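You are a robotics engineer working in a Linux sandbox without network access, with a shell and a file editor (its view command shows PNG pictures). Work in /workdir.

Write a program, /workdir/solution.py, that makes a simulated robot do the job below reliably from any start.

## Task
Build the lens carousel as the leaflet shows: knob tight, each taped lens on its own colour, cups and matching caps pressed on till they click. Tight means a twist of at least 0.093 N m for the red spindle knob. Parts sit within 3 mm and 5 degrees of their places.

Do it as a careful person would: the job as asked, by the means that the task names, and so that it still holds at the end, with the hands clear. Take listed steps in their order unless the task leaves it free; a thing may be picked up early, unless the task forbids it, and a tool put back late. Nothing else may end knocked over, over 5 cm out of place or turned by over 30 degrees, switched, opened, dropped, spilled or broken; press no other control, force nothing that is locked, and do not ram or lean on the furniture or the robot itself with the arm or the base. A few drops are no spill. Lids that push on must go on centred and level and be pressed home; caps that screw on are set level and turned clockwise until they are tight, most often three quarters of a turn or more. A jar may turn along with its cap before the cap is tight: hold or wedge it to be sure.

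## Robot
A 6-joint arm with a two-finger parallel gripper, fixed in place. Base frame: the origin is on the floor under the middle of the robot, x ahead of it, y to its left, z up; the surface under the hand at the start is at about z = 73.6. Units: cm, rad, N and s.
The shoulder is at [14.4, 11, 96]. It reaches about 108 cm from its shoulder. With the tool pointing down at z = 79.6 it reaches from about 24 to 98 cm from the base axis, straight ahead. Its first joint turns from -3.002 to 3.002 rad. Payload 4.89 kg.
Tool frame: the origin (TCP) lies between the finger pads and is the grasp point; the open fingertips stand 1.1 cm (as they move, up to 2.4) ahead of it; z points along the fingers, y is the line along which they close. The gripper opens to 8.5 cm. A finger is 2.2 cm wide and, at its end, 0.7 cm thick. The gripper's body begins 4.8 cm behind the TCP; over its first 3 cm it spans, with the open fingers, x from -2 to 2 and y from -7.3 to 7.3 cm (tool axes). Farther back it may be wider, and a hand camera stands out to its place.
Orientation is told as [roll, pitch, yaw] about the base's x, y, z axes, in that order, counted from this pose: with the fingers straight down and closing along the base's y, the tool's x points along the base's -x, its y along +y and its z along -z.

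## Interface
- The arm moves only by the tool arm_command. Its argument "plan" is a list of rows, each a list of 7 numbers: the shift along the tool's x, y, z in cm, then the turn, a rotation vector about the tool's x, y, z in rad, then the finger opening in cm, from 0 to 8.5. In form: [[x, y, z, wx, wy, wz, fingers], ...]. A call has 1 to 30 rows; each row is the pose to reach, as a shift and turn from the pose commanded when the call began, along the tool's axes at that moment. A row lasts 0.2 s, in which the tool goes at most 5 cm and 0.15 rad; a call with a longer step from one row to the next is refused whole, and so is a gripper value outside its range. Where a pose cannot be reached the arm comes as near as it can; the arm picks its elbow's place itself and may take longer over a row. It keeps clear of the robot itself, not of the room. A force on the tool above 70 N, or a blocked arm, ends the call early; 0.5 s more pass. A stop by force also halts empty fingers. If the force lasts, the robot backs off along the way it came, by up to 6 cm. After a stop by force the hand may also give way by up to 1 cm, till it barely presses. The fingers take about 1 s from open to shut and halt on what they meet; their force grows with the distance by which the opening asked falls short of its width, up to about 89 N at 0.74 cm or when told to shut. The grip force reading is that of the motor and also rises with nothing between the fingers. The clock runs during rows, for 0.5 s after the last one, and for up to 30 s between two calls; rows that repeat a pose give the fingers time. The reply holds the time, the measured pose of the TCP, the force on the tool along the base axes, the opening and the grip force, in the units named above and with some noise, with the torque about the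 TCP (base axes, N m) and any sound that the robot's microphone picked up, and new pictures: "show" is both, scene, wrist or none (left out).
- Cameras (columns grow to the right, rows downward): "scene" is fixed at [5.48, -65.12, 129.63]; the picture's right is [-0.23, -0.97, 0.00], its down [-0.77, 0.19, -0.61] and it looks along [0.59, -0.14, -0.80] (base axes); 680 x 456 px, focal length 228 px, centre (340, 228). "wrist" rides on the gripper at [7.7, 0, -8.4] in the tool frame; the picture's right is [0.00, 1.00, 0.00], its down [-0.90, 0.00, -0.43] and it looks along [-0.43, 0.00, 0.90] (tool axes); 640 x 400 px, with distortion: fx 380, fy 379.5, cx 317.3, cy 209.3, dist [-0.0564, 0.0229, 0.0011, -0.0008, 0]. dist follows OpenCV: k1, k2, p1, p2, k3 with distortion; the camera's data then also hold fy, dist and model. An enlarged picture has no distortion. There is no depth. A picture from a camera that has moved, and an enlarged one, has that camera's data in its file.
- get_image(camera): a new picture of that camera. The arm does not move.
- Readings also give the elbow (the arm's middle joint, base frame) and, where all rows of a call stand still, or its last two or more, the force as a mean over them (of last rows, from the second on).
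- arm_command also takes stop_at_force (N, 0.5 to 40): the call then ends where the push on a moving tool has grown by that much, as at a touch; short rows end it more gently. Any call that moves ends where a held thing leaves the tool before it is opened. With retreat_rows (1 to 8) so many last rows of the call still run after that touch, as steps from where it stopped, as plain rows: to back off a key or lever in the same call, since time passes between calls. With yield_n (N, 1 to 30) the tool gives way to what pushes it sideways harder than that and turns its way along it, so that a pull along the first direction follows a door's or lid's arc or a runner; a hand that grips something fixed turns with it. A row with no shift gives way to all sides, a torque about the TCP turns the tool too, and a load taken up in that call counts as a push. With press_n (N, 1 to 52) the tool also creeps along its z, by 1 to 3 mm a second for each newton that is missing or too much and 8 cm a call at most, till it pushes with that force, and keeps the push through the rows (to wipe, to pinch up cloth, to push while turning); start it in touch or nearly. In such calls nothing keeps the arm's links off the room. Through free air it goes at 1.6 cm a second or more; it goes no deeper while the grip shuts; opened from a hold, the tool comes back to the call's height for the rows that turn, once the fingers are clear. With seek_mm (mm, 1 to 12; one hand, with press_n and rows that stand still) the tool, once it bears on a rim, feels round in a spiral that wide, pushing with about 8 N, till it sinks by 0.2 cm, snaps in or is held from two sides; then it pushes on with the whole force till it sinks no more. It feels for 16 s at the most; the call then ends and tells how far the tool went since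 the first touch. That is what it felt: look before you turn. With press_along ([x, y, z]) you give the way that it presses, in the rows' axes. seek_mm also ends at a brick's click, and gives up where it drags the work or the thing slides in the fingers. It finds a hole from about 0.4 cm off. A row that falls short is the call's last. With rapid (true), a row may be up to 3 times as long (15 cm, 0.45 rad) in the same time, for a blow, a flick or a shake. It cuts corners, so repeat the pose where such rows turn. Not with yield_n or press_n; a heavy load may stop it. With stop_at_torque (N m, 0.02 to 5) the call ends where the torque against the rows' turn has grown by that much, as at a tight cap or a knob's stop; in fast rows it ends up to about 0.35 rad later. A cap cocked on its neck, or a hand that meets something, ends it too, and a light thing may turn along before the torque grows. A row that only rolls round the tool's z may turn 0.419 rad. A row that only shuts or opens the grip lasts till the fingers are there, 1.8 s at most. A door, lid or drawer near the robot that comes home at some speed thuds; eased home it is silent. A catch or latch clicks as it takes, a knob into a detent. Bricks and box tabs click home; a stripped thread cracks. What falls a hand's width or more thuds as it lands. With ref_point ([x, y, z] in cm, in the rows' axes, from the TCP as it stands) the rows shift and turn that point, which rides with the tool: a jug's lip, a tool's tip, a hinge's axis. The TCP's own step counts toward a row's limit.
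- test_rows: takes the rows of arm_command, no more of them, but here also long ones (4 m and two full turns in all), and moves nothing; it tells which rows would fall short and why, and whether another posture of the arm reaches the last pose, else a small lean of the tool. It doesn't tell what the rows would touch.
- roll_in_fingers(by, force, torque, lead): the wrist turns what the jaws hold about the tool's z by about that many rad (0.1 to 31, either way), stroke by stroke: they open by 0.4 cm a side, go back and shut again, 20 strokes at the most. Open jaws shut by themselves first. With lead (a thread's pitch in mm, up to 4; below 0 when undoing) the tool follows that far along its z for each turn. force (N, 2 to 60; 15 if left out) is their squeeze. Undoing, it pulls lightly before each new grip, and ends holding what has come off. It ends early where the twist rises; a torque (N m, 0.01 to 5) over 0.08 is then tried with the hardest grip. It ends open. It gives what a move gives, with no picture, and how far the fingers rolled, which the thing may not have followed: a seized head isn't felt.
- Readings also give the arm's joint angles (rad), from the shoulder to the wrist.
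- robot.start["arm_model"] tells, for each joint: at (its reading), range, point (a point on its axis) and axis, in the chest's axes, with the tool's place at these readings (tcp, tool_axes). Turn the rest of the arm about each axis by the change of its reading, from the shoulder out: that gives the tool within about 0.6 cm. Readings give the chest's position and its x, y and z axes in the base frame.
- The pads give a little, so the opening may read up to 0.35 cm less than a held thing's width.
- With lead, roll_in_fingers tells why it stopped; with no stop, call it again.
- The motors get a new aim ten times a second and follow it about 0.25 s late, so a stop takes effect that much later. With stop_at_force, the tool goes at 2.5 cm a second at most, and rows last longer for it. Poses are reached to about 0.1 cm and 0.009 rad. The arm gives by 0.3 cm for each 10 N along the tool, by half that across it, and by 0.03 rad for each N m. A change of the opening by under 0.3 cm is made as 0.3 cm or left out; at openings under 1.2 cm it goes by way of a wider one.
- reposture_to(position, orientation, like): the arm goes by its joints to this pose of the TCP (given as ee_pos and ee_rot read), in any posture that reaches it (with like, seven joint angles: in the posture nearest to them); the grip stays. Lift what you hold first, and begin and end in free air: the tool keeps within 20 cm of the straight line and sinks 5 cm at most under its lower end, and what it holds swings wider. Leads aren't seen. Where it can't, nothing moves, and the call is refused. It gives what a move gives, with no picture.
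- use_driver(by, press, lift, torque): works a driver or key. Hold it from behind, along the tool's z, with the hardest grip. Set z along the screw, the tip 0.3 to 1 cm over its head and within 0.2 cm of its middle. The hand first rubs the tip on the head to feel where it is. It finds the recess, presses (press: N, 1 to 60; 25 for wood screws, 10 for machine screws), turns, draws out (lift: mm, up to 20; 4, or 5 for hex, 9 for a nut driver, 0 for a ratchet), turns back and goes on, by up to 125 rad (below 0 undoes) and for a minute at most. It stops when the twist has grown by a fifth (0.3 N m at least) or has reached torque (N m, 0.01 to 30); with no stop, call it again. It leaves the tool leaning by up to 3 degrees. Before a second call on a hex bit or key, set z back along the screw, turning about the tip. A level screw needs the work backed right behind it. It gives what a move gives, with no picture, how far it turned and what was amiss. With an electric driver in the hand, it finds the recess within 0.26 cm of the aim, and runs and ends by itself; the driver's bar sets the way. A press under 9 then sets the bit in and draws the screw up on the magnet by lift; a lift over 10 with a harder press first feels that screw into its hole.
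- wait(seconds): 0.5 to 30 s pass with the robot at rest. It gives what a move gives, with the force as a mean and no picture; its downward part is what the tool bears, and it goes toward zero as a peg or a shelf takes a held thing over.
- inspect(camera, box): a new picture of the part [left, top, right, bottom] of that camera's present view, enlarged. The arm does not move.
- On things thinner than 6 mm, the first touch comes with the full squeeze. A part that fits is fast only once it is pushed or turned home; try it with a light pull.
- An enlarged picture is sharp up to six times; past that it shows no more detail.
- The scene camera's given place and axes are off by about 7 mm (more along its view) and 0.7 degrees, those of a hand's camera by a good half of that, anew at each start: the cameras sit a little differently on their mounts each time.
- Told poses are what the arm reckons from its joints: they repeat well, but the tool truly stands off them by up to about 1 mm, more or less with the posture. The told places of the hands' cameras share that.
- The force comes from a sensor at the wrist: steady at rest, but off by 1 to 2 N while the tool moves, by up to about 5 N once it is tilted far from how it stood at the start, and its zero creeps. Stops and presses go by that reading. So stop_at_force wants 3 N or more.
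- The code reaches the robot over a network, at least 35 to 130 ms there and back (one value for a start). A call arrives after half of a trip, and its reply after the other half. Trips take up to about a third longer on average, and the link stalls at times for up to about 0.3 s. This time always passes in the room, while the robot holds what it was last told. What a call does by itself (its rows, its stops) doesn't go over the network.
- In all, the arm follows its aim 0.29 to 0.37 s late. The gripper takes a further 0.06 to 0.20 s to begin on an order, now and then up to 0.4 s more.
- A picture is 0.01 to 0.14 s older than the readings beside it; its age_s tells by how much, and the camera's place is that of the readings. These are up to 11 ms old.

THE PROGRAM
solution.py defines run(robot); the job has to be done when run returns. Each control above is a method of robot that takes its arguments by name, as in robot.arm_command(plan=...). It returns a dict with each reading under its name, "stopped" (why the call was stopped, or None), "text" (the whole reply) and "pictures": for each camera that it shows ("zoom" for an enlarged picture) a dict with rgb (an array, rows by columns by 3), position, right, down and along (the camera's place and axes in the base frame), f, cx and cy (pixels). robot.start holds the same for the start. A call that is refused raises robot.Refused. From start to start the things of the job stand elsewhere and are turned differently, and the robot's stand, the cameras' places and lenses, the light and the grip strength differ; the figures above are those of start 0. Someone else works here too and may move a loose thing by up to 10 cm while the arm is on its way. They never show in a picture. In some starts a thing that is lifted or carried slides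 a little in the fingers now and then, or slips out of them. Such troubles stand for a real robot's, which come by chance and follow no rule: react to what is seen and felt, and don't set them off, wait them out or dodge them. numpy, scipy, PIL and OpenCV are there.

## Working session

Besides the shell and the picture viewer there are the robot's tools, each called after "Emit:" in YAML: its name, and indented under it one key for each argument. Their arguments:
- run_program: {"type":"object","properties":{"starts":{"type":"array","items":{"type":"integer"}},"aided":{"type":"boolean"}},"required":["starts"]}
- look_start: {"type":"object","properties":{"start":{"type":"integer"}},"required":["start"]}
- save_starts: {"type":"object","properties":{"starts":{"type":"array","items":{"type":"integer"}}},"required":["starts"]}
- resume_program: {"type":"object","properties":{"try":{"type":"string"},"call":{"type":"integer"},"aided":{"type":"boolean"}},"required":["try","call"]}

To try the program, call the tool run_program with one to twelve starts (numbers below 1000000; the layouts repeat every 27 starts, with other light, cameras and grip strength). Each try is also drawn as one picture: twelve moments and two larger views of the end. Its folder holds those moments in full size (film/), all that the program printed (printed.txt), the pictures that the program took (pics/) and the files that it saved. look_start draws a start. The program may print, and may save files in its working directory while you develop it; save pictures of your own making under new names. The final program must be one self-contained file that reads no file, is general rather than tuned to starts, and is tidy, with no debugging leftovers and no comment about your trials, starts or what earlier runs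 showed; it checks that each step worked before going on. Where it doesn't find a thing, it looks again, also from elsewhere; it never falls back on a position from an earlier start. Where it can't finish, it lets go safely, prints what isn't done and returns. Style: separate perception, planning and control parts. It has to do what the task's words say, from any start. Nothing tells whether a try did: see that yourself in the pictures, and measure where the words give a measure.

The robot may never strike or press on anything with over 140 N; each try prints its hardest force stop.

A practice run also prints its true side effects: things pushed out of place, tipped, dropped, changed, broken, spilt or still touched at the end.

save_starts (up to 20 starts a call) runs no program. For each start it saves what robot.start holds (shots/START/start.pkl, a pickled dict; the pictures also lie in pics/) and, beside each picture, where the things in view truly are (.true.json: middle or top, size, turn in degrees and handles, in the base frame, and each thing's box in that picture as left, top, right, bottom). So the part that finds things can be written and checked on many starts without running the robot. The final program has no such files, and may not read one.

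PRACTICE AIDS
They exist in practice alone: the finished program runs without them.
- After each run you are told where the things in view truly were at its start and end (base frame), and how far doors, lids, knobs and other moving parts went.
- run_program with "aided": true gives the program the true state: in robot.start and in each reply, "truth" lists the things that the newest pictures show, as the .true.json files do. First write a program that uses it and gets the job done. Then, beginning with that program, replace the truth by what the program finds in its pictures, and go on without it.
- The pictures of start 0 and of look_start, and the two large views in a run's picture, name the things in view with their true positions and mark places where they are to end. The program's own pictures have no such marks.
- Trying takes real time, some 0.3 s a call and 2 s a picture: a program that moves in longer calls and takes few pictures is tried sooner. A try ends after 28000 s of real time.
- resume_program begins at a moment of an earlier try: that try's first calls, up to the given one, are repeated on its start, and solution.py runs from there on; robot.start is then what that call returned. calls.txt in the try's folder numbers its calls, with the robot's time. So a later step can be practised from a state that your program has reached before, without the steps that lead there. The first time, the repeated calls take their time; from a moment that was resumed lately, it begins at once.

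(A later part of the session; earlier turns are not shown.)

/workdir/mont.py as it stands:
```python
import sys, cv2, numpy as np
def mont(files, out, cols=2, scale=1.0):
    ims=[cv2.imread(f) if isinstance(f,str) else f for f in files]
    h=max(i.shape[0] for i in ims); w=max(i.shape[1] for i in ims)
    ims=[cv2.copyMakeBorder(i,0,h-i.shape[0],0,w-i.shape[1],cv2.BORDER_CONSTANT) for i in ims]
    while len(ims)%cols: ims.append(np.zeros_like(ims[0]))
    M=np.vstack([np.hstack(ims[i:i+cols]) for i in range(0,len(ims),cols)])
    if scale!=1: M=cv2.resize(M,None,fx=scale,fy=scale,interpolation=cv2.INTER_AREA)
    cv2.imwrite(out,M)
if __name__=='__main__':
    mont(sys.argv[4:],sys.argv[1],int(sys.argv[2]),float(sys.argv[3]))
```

Emit:
run_program:
  starts: [1,3,4,8,9,12,16]
  aided: true

```text
start 1: the program ran to its end; ended at 114 s after 64 calls; force stops 0; side effects: none; picture: runs/013_start1/film.png
truly, at the start (base frame, cm): iron carousel foot middle [73.7, -35.9, 77.4], turned -124.0 degrees; nylon glide ring middle [78.7, -9.9, 73.8], turned 68.0 degrees; pegged wooden platter middle [94.9, -21.6, 75.1], turned -163.0 degrees; brass collar middle [68.8, -1.4, 73.6], turned -139.0 degrees; blue-taped lens middle [64.5, -48.7, 76.1], turned -59.0 degrees; green-taped lens middle [34.5, -65.3, 76.5], turned -139.0 degrees; yellow-taped lens middle [86.3, -41.2, 75.6], turned -17.0 degrees; white-taped lens middle [73.4, -52.0, 76.9], turned -121.0 degrees; red spindle knob middle [77.6, 3.4, 74.2], turned 105.0 degrees; grey lens cup middle [65.3, -9.4, 74.3], turned 52.0 degrees; blue-dotted cap middle [60.4, -71.5, 73.8], turned -43.0 degrees; grey lens cup middle [54.8, -29.7, 74.3], turned 157.0 degrees; green-dotted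 cap middle [34.8, -52.4, 73.8], turned -5.0 degrees; grey lens cup middle [62.4, -21.3, 74.3], turned -125.0 degrees; yellow-dotted cap middle [53.1, -48.4, 73.8], turned 33.0 degrees; grey lens cup middle [46.6, -64.8, 74.3], turned -75.0 degrees
truly, at the end (base frame, cm): iron carousel foot middle [73.7, -35.9, 77.4], turned -124.0 degrees; nylon glide ring middle [78.7, -9.9, 73.8], turned 68.0 degrees; pegged wooden platter middle [94.9, -21.6, 75.1], turned -163.0 degrees; brass collar middle [68.8, -1.4, 73.6], turned -139.0 degrees; blue-taped lens middle [64.5, -48.7, 76.1], turned -59.0 degrees; green-taped lens middle [34.5, -65.3, 76.5], turned -139.0 degrees; yellow-taped lens middle [86.3, -41.2, 75.6], turned -17.0 degrees; white-taped lens middle [73.4, -52.0, 76.9], turned -121.0 degrees; red spindle knob middle [77.6, 3.4, 74.2], turned 105.0 degrees; grey lens cup middle [65.3, -9.4, 74.3], turned 52.0 degrees; blue-dotted cap middle [60.4, -71.5, 73.8], turned -43.0 degrees; grey lens cup middle [54.8, -29.7, 74.3], turned 157.0 degrees; green-dotted cap middle [34.8, -52.4, 73.8], turned -5.0 degrees; grey lens cup middle [62.4, -21.3, 74.3], turned -125.0 degrees; yellow-dotted cap middle [53.1, -48.4, 73.8], turned 33.0 degrees; grey lens cup middle [46.6, -64.8, 74.3], turned -75.0 degrees
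64 []

start 3: the program ran to its end; ended at 117 s after 69 calls; force stops 0; side effects: none; picture: runs/013_start3/film.png
truly, at the start (base frame, cm): iron carousel foot middle [54.2, -42.6, 77.4], turned -129.0 degrees; nylon glide ring middle [63.8, 0.3, 73.8], turned -49.0 degrees; pegged wooden platter middle [78.6, -25.5, 75.1], turned -48.0 degrees; brass collar middle [54.5, -28.1, 73.6], turned 87.0 degrees; blue-taped lens middle [33.6, -47.2, 76.1], turned 2.0 degrees; green-taped lens middle [38.4, -59.7, 76.5], turned -28.0 degrees; yellow-taped lens middle [66.4, -48.4, 75.6], turned 62.0 degrees; white-taped lens middle [25.3, -81.2, 76.9], turned -123.0 degrees; red spindle knob middle [67.3, -36.6, 74.2], turned -54.0 degrees; grey lens cup middle [48.3, -22.3, 74.3], turned -53.0 degrees; blue-dotted cap middle [30.2, -66.9, 73.8], turned 168.0 degrees; grey lens cup middle [35.8, -37.0, 74.3], turned -68.0 degrees; green-dotted cap middle [24.9, -52.1, 73.8], turned -37.0 degrees; grey lens cup middle [53.5, -62.0, 74.3], turned -25.0 degrees; yellow-dotted cap middle [17.4, -69.5, 73.8], turned 90.0 degrees; grey lens cup middle [45.1, -51.8, 74.3], turned -92.0 degrees
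truly, at the end (base frame, cm): iron carousel foot middle [54.2, -42.6, 77.4], turned -129.0 degrees; nylon glide ring middle [63.8, 0.3, 73.8], turned -49.0 degrees; pegged wooden platter middle [78.6, -25.5, 75.1], turned -48.0 degrees; brass collar middle [54.5, -28.1, 73.6], turned 87.0 degrees; blue-taped lens middle [33.6, -47.2, 76.1], turned 2.0 degrees; green-taped lens middle [38.4, -59.7, 76.5], turned -28.0 degrees; yellow-taped lens middle [66.4, -48.4, 75.6], turned 62.0 degrees; white-taped lens middle [25.3, -81.2, 76.9], turned -123.0 degrees; red spindle knob middle [67.3, -36.6, 74.2], turned -54.0 degrees; grey lens cup middle [48.3, -22.3, 74.3], turned -53.0 degrees; blue-dotted cap middle [30.2, -66.9, 73.8], turned 168.0 degrees; grey lens cup middle [35.8, -37.0, 74.3], turned -68.0 degrees; green-dotted cap middle [24.9, -52.1, 73.8], turned -37.0 degrees; grey lens cup middle [53.5, -62.0, 74.3], turned -25.0 degrees; yellow-dotted cap middle [17.4, -69.5, 73.8], turned 90.0 degrees; grey lens cup middle [45.1, -51.8, 74.3], turned -92.0 degrees
66 []

start 4: the program ran to its end; ended at 114 s after 69 calls; force stops 0; side effects: none; picture: runs/013_start4/film.png
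truly, at the start (base frame, cm): iron carousel foot middle [58.5, -51.1, 78.0], turned 48.0 degrees; nylon glide ring middle [66.2, -10.1, 74.4], turned -75.0 degrees; pegged wooden platter middle [75.1, -32.2, 75.7], turned 79.0 degrees; brass collar middle [53.3, -15.6, 74.2], turned -54.0 degrees; blue-taped lens middle [35.0, -46.9, 76.7], turned -115.0 degrees; green-taped lens middle [13.6, -64.0, 77.1], turned 128.0 degrees; yellow-taped lens middle [36.8, -57.5, 76.1], turned -51.0 degrees; white-taped lens middle [45.9, -67.1, 77.4], turned 20.0 degrees; red spindle knob middle [40.9, -36.2, 74.8], turned 151.0 degrees; grey lens cup middle [48.6, -20.3, 74.8], turned 42.0 degrees; blue-dotted cap middle [20.2, -73.7, 74.4], turned -69.0 degrees; grey lens cup middle [53.4, -35.4, 74.8], turned 131.0 degrees; green-dotted cap middle [13.9, -48.3, 74.4], turned -133.0 degrees; grey lens cup middle [45.0, -43.7, 74.8], turned 161.0 degrees; yellow-dotted cap middle [24.8, -40.2, 74.4], turned 116.0 degrees; grey lens cup middle [33.2, -65.6, 74.8], turned 99.0 degrees
truly, at the end (base frame, cm): iron carousel foot middle [58.5, -51.1, 78.0], turned 48.0 degrees; nylon glide ring middle [66.2, -10.1, 74.4], turned -75.0 degrees; pegged wooden platter middle [75.1, -32.2, 75.7], turned 79.0 degrees; brass collar middle [53.3, -15.6, 74.2], turned -54.0 degrees; blue-taped lens middle [35.0, -46.9, 76.7], turned -115.0 degrees; green-taped lens middle [13.6, -64.0, 77.1], turned 128.0 degrees; yellow-taped lens middle [36.8, -57.5, 76.1], turned -51.0 degrees; white-taped lens middle [45.9, -67.1, 77.4], turned 20.0 degrees; red spindle knob middle [40.9, -36.2, 74.8], turned 151.0 degrees; grey lens cup middle [48.6, -20.3, 74.8], turned 42.0 degrees; blue-dotted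 cap middle [20.2, -73.7, 74.4], turned -69.0 degrees; grey lens cup middle [53.4, -35.4, 74.8], turned 131.0 degrees; green-dotted cap middle [13.9, -48.3, 74.4], turned -133.0 degrees; grey lens cup middle [45.0, -43.7, 74.8], turned 161.0 degrees; yellow-dotted cap middle [24.8, -40.2, 74.4], turned 116.0 degrees; grey lens cup middle [33.2, -65.6, 74.8], turned 99.0 degrees
64 []

start 8: the program ran to its end; ended at 110 s after 77 calls; force stops 0; side effects: none; picture: runs/013_start8/film.png
truly, at the start (base frame, cm): iron carousel foot middle [48.1, -60.6, 78.9], turned 125.0 degrees; nylon glide ring middle [67.0, -30.3, 75.3], turned 59.0 degrees; pegged wooden platter middle [70.8, -55.5, 76.6], turned -146.0 degrees; brass collar middle [35.2, -55.4, 75.1], turned 136.0 degrees; blue-taped lens middle [4.3, -68.6, 77.6], turned -53.0 degrees; green-taped lens middle [19.9, -95.8, 78.0], turned -37.0 degrees; yellow-taped lens middle [39.1, -72.9, 77.1], turned -95.0 degrees; white-taped lens middle [29.3, -86.4, 78.4], turned -9.0 degrees; red spindle knob middle [62.1, -42.7, 75.7], turned -9.0 degrees; grey lens cup middle [52.5, -38.1, 75.8], turned 149.0 degrees; blue-dotted cap middle [14.1, -85.3, 75.3], turned 11.0 degrees; grey lens cup middle [43.1, -41.2, 75.8], turned 71.0 degrees; green-dotted cap middle [17.9, -70.1, 75.3], turned -147.0 degrees; grey lens cup middle [28.3, -65.6, 75.8], turned -2.0 degrees; yellow-dotted cap middle [23.4, -77.3, 75.3], turned -73.0 degrees; grey lens cup middle [21.1, -55.8, 75.8], turned 57.0 degrees
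truly, at the end (base frame, cm): iron carousel foot middle [48.1, -60.6, 78.9], turned 125.0 degrees; nylon glide ring middle [67.0, -30.3, 75.3], turned 59.0 degrees; pegged wooden platter middle [70.8, -55.5, 76.6], turned -146.0 degrees; brass collar middle [35.2, -55.4, 75.1], turned 136.0 degrees; blue-taped lens middle [4.3, -68.6, 77.6], turned -53.0 degrees; green-taped lens middle [19.9, -95.8, 78.0], turned -37.0 degrees; yellow-taped lens middle [39.1, -72.9, 77.1], turned -95.0 degrees; white-taped lens middle [29.3, -86.4, 78.4], turned -9.0 degrees; red spindle knob middle [62.1, -42.7, 75.7], turned -9.0 degrees; grey lens cup middle [52.5, -38.1, 75.8], turned 149.0 degrees; blue-dotted cap middle [14.1, -85.3, 75.3], turned 11.0 degrees; grey lens cup middle [43.1, -41.2, 75.8], turned 71.0 degrees; green-dotted cap middle [17.9, -70.1, 75.3], turned -147.0 degrees; grey lens cup middle [28.3, -65.6, 75.8], turned -2.0 degrees; yellow-dotted cap middle [23.4, -77.3, 75.3], turned -73.0 degrees; grey lens cup middle [21.1, -55.8, 75.8], turned 57.0 degrees
63 []

start 9: the program ran to its end; ended at 80 s after 41 calls; force stops 0; side effects: none; picture: runs/013_start9/film.png
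truly, at the start (base frame, cm): iron carousel foot middle [86.1, -35.8, 78.5], turned 153.0 degrees; nylon glide ring middle [87.0, -1.1, 74.9], turned -150.0 degrees; pegged wooden platter middle [102.0, -17.2, 76.2], turned 137.0 degrees; brass collar middle [69.3, -24.2, 74.7], turned -144.0 degrees; blue-taped lens middle [78.1, -60.1, 77.2], turned -29.0 degrees; green-taped lens middle [52.5, -50.1, 77.6], turned -176.0 degrees; yellow-taped lens middle [71.8, -48.5, 76.6], turned -48.0 degrees; white-taped lens middle [41.4, -63.7, 77.9], turned -116.0 degrees; red spindle knob middle [63.2, -19.7, 75.3], turned 113.0 degrees; grey lens cup middle [76.4, 1.1, 75.3], turned 61.0 degrees; blue-dotted cap middle [59.8, -67.2, 74.8], turned 35.0 degrees; grey lens cup middle [58.2, -27.9, 75.3], turned 7.0 degrees; green-dotted cap middle [44.6, -43.4, 74.8], turned 118.0 degrees; grey lens cup middle [68.0, -37.7, 75.3], turned 12.0 degrees; yellow-dotted cap middle [67.8, -60.9, 74.8], turned -132.0 degrees; grey lens cup middle [57.8, -42.6, 75.3], turned 50.0 degrees
truly, at the end (base frame, cm): iron carousel foot middle [86.1, -35.8, 78.5], turned 153.0 degrees; nylon glide ring middle [87.0, -1.1, 74.9], turned -150.0 degrees; pegged wooden platter middle [102.0, -17.2, 76.2], turned 137.0 degrees; brass collar middle [69.3, -24.2, 74.7], turned -144.0 degrees; blue-taped lens middle [78.1, -60.1, 77.2], turned -29.0 degrees; green-taped lens middle [52.5, -50.1, 77.6], turned -176.0 degrees; yellow-taped lens middle [71.8, -48.5, 76.6], turned -48.0 degrees; white-taped lens middle [41.4, -63.7, 77.9], turned -116.0 degrees; red spindle knob middle [63.2, -19.7, 75.3], turned 113.0 degrees; grey lens cup middle [76.4, 1.1, 75.3], turned 61.0 degrees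; blue-dotted cap middle [59.8, -67.2, 74.8], turned 35.0 degrees; grey lens cup middle [58.2, -27.9, 75.3], turned 7.0 degrees; green-dotted cap middle [44.6, -43.4, 74.8], turned 118.0 degrees; grey lens cup middle [68.0, -37.7, 75.3], turned 12.0 degrees; yellow-dotted cap middle [67.8, -60.9, 74.8], turned -132.0 degrees; white-dotted cap middle [69.3, -73.8, 74.8], turned 114.0 degrees
SHORT clock=79.5 ee_pos=[70.23, -60.92, 87.38] ee_rot=[-0.006, 0.106, -0.464] contact_force=[0.0, -0.2, -0.2] moment=[0.01, 0.0, 0.0] gripper_width=8.51 finger_force=0.1 stopped=None | out of reach, approached as far as the arm can: row 7 (row 7: joint 3 at its end (1 is at the shoulder); short by 0.3 cm and 0.07 rad) / joints allow a turn about the tool's z of: [3.491, -2.618]
40 []

start 12: the program ran to its end; ended at 107 s after 66 calls; force stops 0; side effects: none; picture: runs/013_start12/film.png
truly, at the start (base frame, cm): iron carousel foot middle [64.7, -57.8, 79.0], turned -145.0 degrees; nylon glide ring middle [72.7, -19.5, 75.4], turned -67.0 degrees; pegged wooden platter middle [79.0, -38.5, 76.7], turned 153.0 degrees; brass collar middle [63.2, -28.1, 75.2], turned -155.0 degrees; blue-taped lens middle [50.2, -68.3, 77.7], turned -85.0 degrees; green-taped lens middle [31.6, -60.8, 78.1], turned -139.0 degrees; yellow-taped lens middle [43.2, -58.4, 77.2], turned -115.0 degrees; white-taped lens middle [38.8, -80.3, 78.5], turned 117.0 degrees; red spindle knob middle [61.7, -17.0, 75.8], turned 68.0 degrees; grey lens cup middle [55.7, -24.1, 75.9], turned 63.0 degrees; blue-dotted cap middle [31.6, -75.1, 75.4], turned 108.0 degrees; grey lens cup middle [49.0, -41.6, 75.9], turned -146.0 degrees; green-dotted cap middle [21.1, -67.9, 75.4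], turned 72.0 degrees; grey lens cup middle [38.6, -48.3, 75.9], turned 48.0 degrees; yellow-dotted cap middle [58.4, -46.2, 75.4], turned 137.0 degrees; grey lens cup middle [25.0, -54.2, 75.9], turned -155.0 degrees
truly, at the end (base frame, cm): iron carousel foot middle [64.7, -57.8, 79.0], turned -145.0 degrees; nylon glide ring middle [72.7, -19.5, 75.4], turned -67.0 degrees; pegged wooden platter middle [79.0, -38.5, 76.7], turned 153.0 degrees; brass collar middle [63.2, -28.1, 75.2], turned -155.0 degrees; blue-taped lens middle [50.2, -68.3, 77.7], turned -85.0 degrees; green-taped lens middle [31.6, -60.8, 78.1], turned -139.0 degrees; yellow-taped lens middle [43.2, -58.4, 77.2], turned -115.0 degrees; white-taped lens middle [38.8, -80.3, 78.5], turned 117.0 degrees; red spindle knob middle [61.7, -17.0, 75.8], turned 68.0 degrees; grey lens cup middle [55.7, -24.1, 75.9], turned 63.0 degrees; blue-dotted cap middle [31.6, -75.1, 75.4], turned 108.0 degrees; grey lens cup middle [49.0, -41.6, 75.9], turned -146.0 degrees; green-dotted cap middle [21.1, -67.9, 75.4], turned 72.0 degrees; grey lens cup middle [38.6, -48.3, 75.9], turned 48.0 degrees; yellow-dotted cap middle [58.4, -46.2, 75.4], turned 137.0 degrees; grey lens cup middle [25.0, -54.2, 75.9], turned -155.0 degrees
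62 []

start 16: the program ran to its end; ended at 104 s after 62 calls; force stops 0; side effects: none; picture: runs/013_start16/film.png
truly, at the start (base frame, cm): iron carousel foot middle [60.1, -51.5, 77.2], turned -133.0 degrees; nylon glide ring middle [71.8, -21.3, 73.6], turned -175.0 degrees; pegged wooden platter middle [82.4, -37.1, 74.9], turned 154.0 degrees; brass collar middle [64.9, -25.5, 73.4], turned 144.0 degrees; blue-taped lens middle [72.9, -59.7, 75.9], turned 105.0 degrees; green-taped lens middle [26.5, -72.2, 76.3], turned -140.0 degrees; yellow-taped lens middle [65.9, -72.1, 75.3], turned 138.0 degrees; white-taped lens middle [45.4, -76.7, 76.6], turned -4.0 degrees; red spindle knob middle [58.1, -20.8, 74.0], turned 146.0 degrees; grey lens cup middle [56.2, -29.4, 74.0], turned -41.0 degrees; blue-dotted cap middle [53.4, -66.0, 73.6], turned 105.0 degrees; grey lens cup middle [46.4, -40.1, 74.0], turned 40.0 degrees; green-dotted cap middle [33.5, -57.6, 73.6], turned -156.0 degrees; grey lens cup middle [41.1, -49.3, 74.0], turned 103.0 degrees; yellow-dotted cap middle [43.9, -95.6, 73.6], turned 121.0 degrees; grey lens cup middle [32.2, -79.2, 74.0], turned -64.0 degrees
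truly, at the end (base frame, cm): iron carousel foot middle [60.1, -51.5, 77.2], turned -133.0 degrees; nylon glide ring middle [71.8, -21.3, 73.6], turned -175.0 degrees; pegged wooden platter middle [82.4, -37.1, 74.9], turned 154.0 degrees; brass collar middle [64.9, -25.5, 73.4], turned 144.0 degrees; blue-taped lens middle [72.9, -59.7, 75.9], turned 105.0 degrees; green-taped lens middle [26.5, -72.2, 76.3], turned -140.0 degrees; yellow-taped lens middle [65.9, -72.1, 75.3], turned 138.0 degrees; white-taped lens middle [45.4, -76.7, 76.6], turned -4.0 degrees; red spindle knob middle [58.1, -20.8, 74.0], turned 146.0 degrees; grey lens cup middle [56.2, -29.4, 74.0], turned -41.0 degrees; blue-dotted cap middle [53.4, -66.0, 73.6], turned 105.0 degrees; grey lens cup middle [46.4, -40.1, 74.0], turned 40.0 degrees; green-dotted cap middle [33.5, -57.6, 73.6], turned -156.0 degrees; grey lens cup middle [41.1, -49.3, 74.0], turned 103.0 degrees; yellow-dotted cap middle [43.9, -95.6, 73.6], turned 121.0 degrees; grey lens cup middle [32.2, -79.2, 74.0], turned -64.0 degrees
61 []
```

```bash
cd /workdir; for s in 1 3 4 8 9 12 16; do mkdir -p data/$s; mv runs/013_start$s/d0*.png runs/013_start$s/log.json data/$s/; done; ls runs/013_start1; python3 mont.py tmp/a.png 4 0.7 data/1/d00*.png data/1/d01[0-1].png data/16/d00*.png data/16/d01[0-1].png
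```

```text
calls.txt
film
film.png
pics
printed.txt
solution.py
```

View /workdir/tmp/a.png

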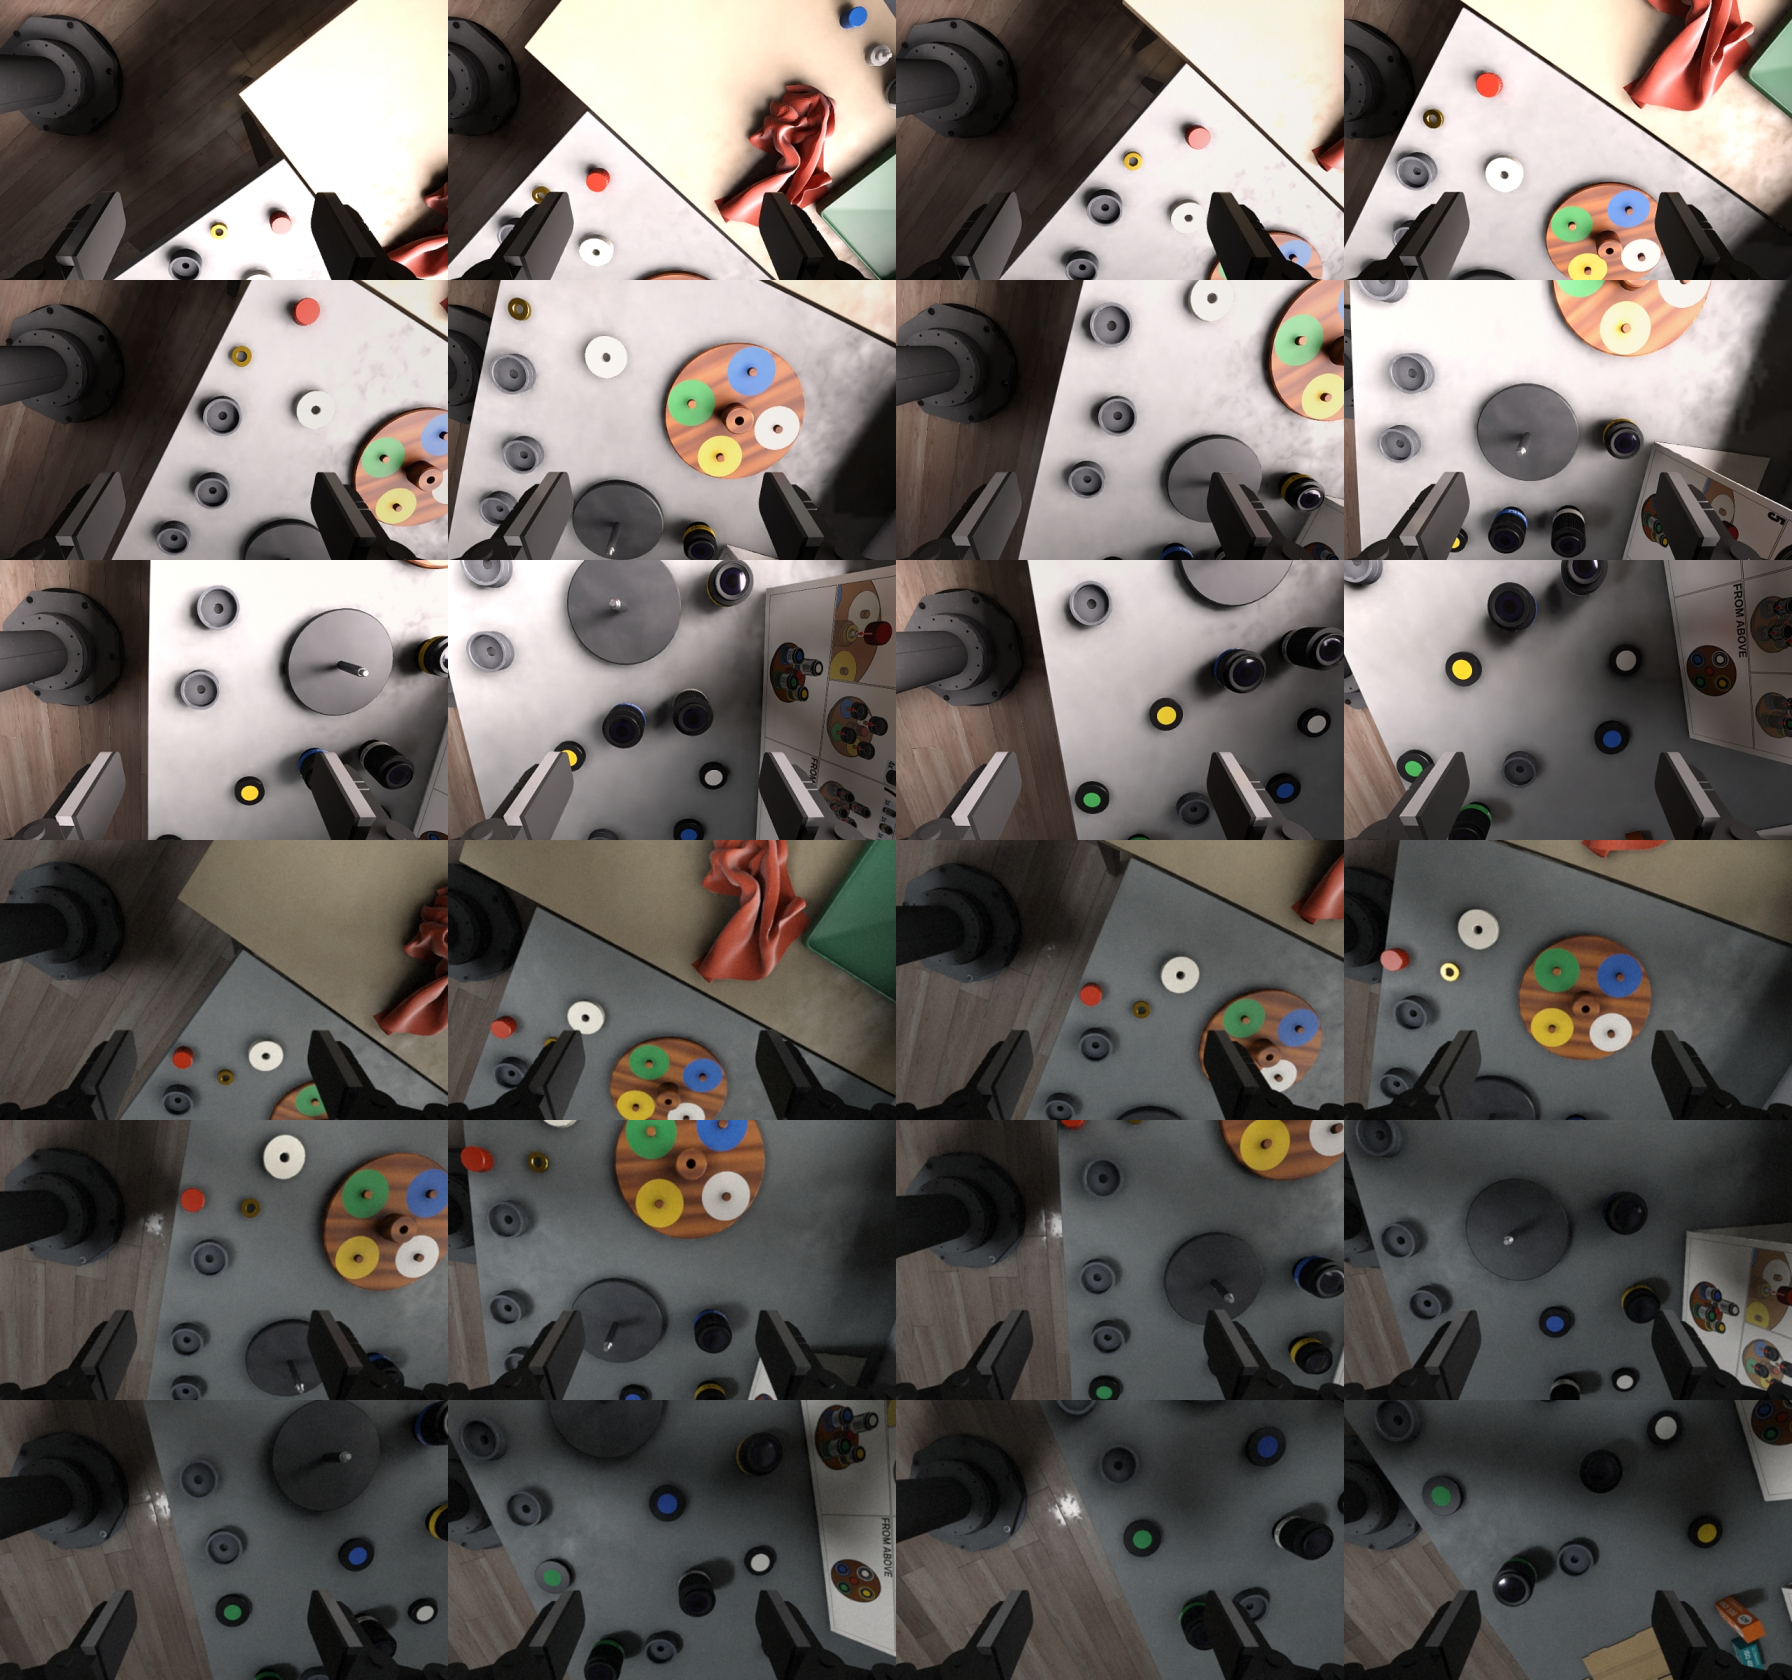

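```bash
cd /workdir; cat > dat.py <<'E'
import json,cv2,numpy as np
def load(s):
    D=json.load(open(f'/workdir/data/{s}/log.json'))
    for e in D['log']:
        e['pic']={k:(np.array(v,float) if isinstance(v,list) else v) for k,v in e['pic'].items()}
        e['path']=f'/workdir/data/{s}/'+e['file']; e['pic']['rgb']=cv2.imread(e['path'])[:,:,::-1].copy()
    return D
def short(n):
    w=n.split()[-1]
    return n.split('-')[0]+' '+w if w in('lens','cap') else w
E
python3 -c "
from dat import *; from mont import mont
L=[]
for s in (3,8):
    D=load(s); L+=[cv2.imread(e['path'])[:,120:520] for e in sorted(D['log'],key=lambda e:e.get('name','')[::-1]) if e['kind']=='hover' and e['cam']=='zoom']
mont(L,'tmp/a.png',7,0.66)"
```

```text
(no output)
```

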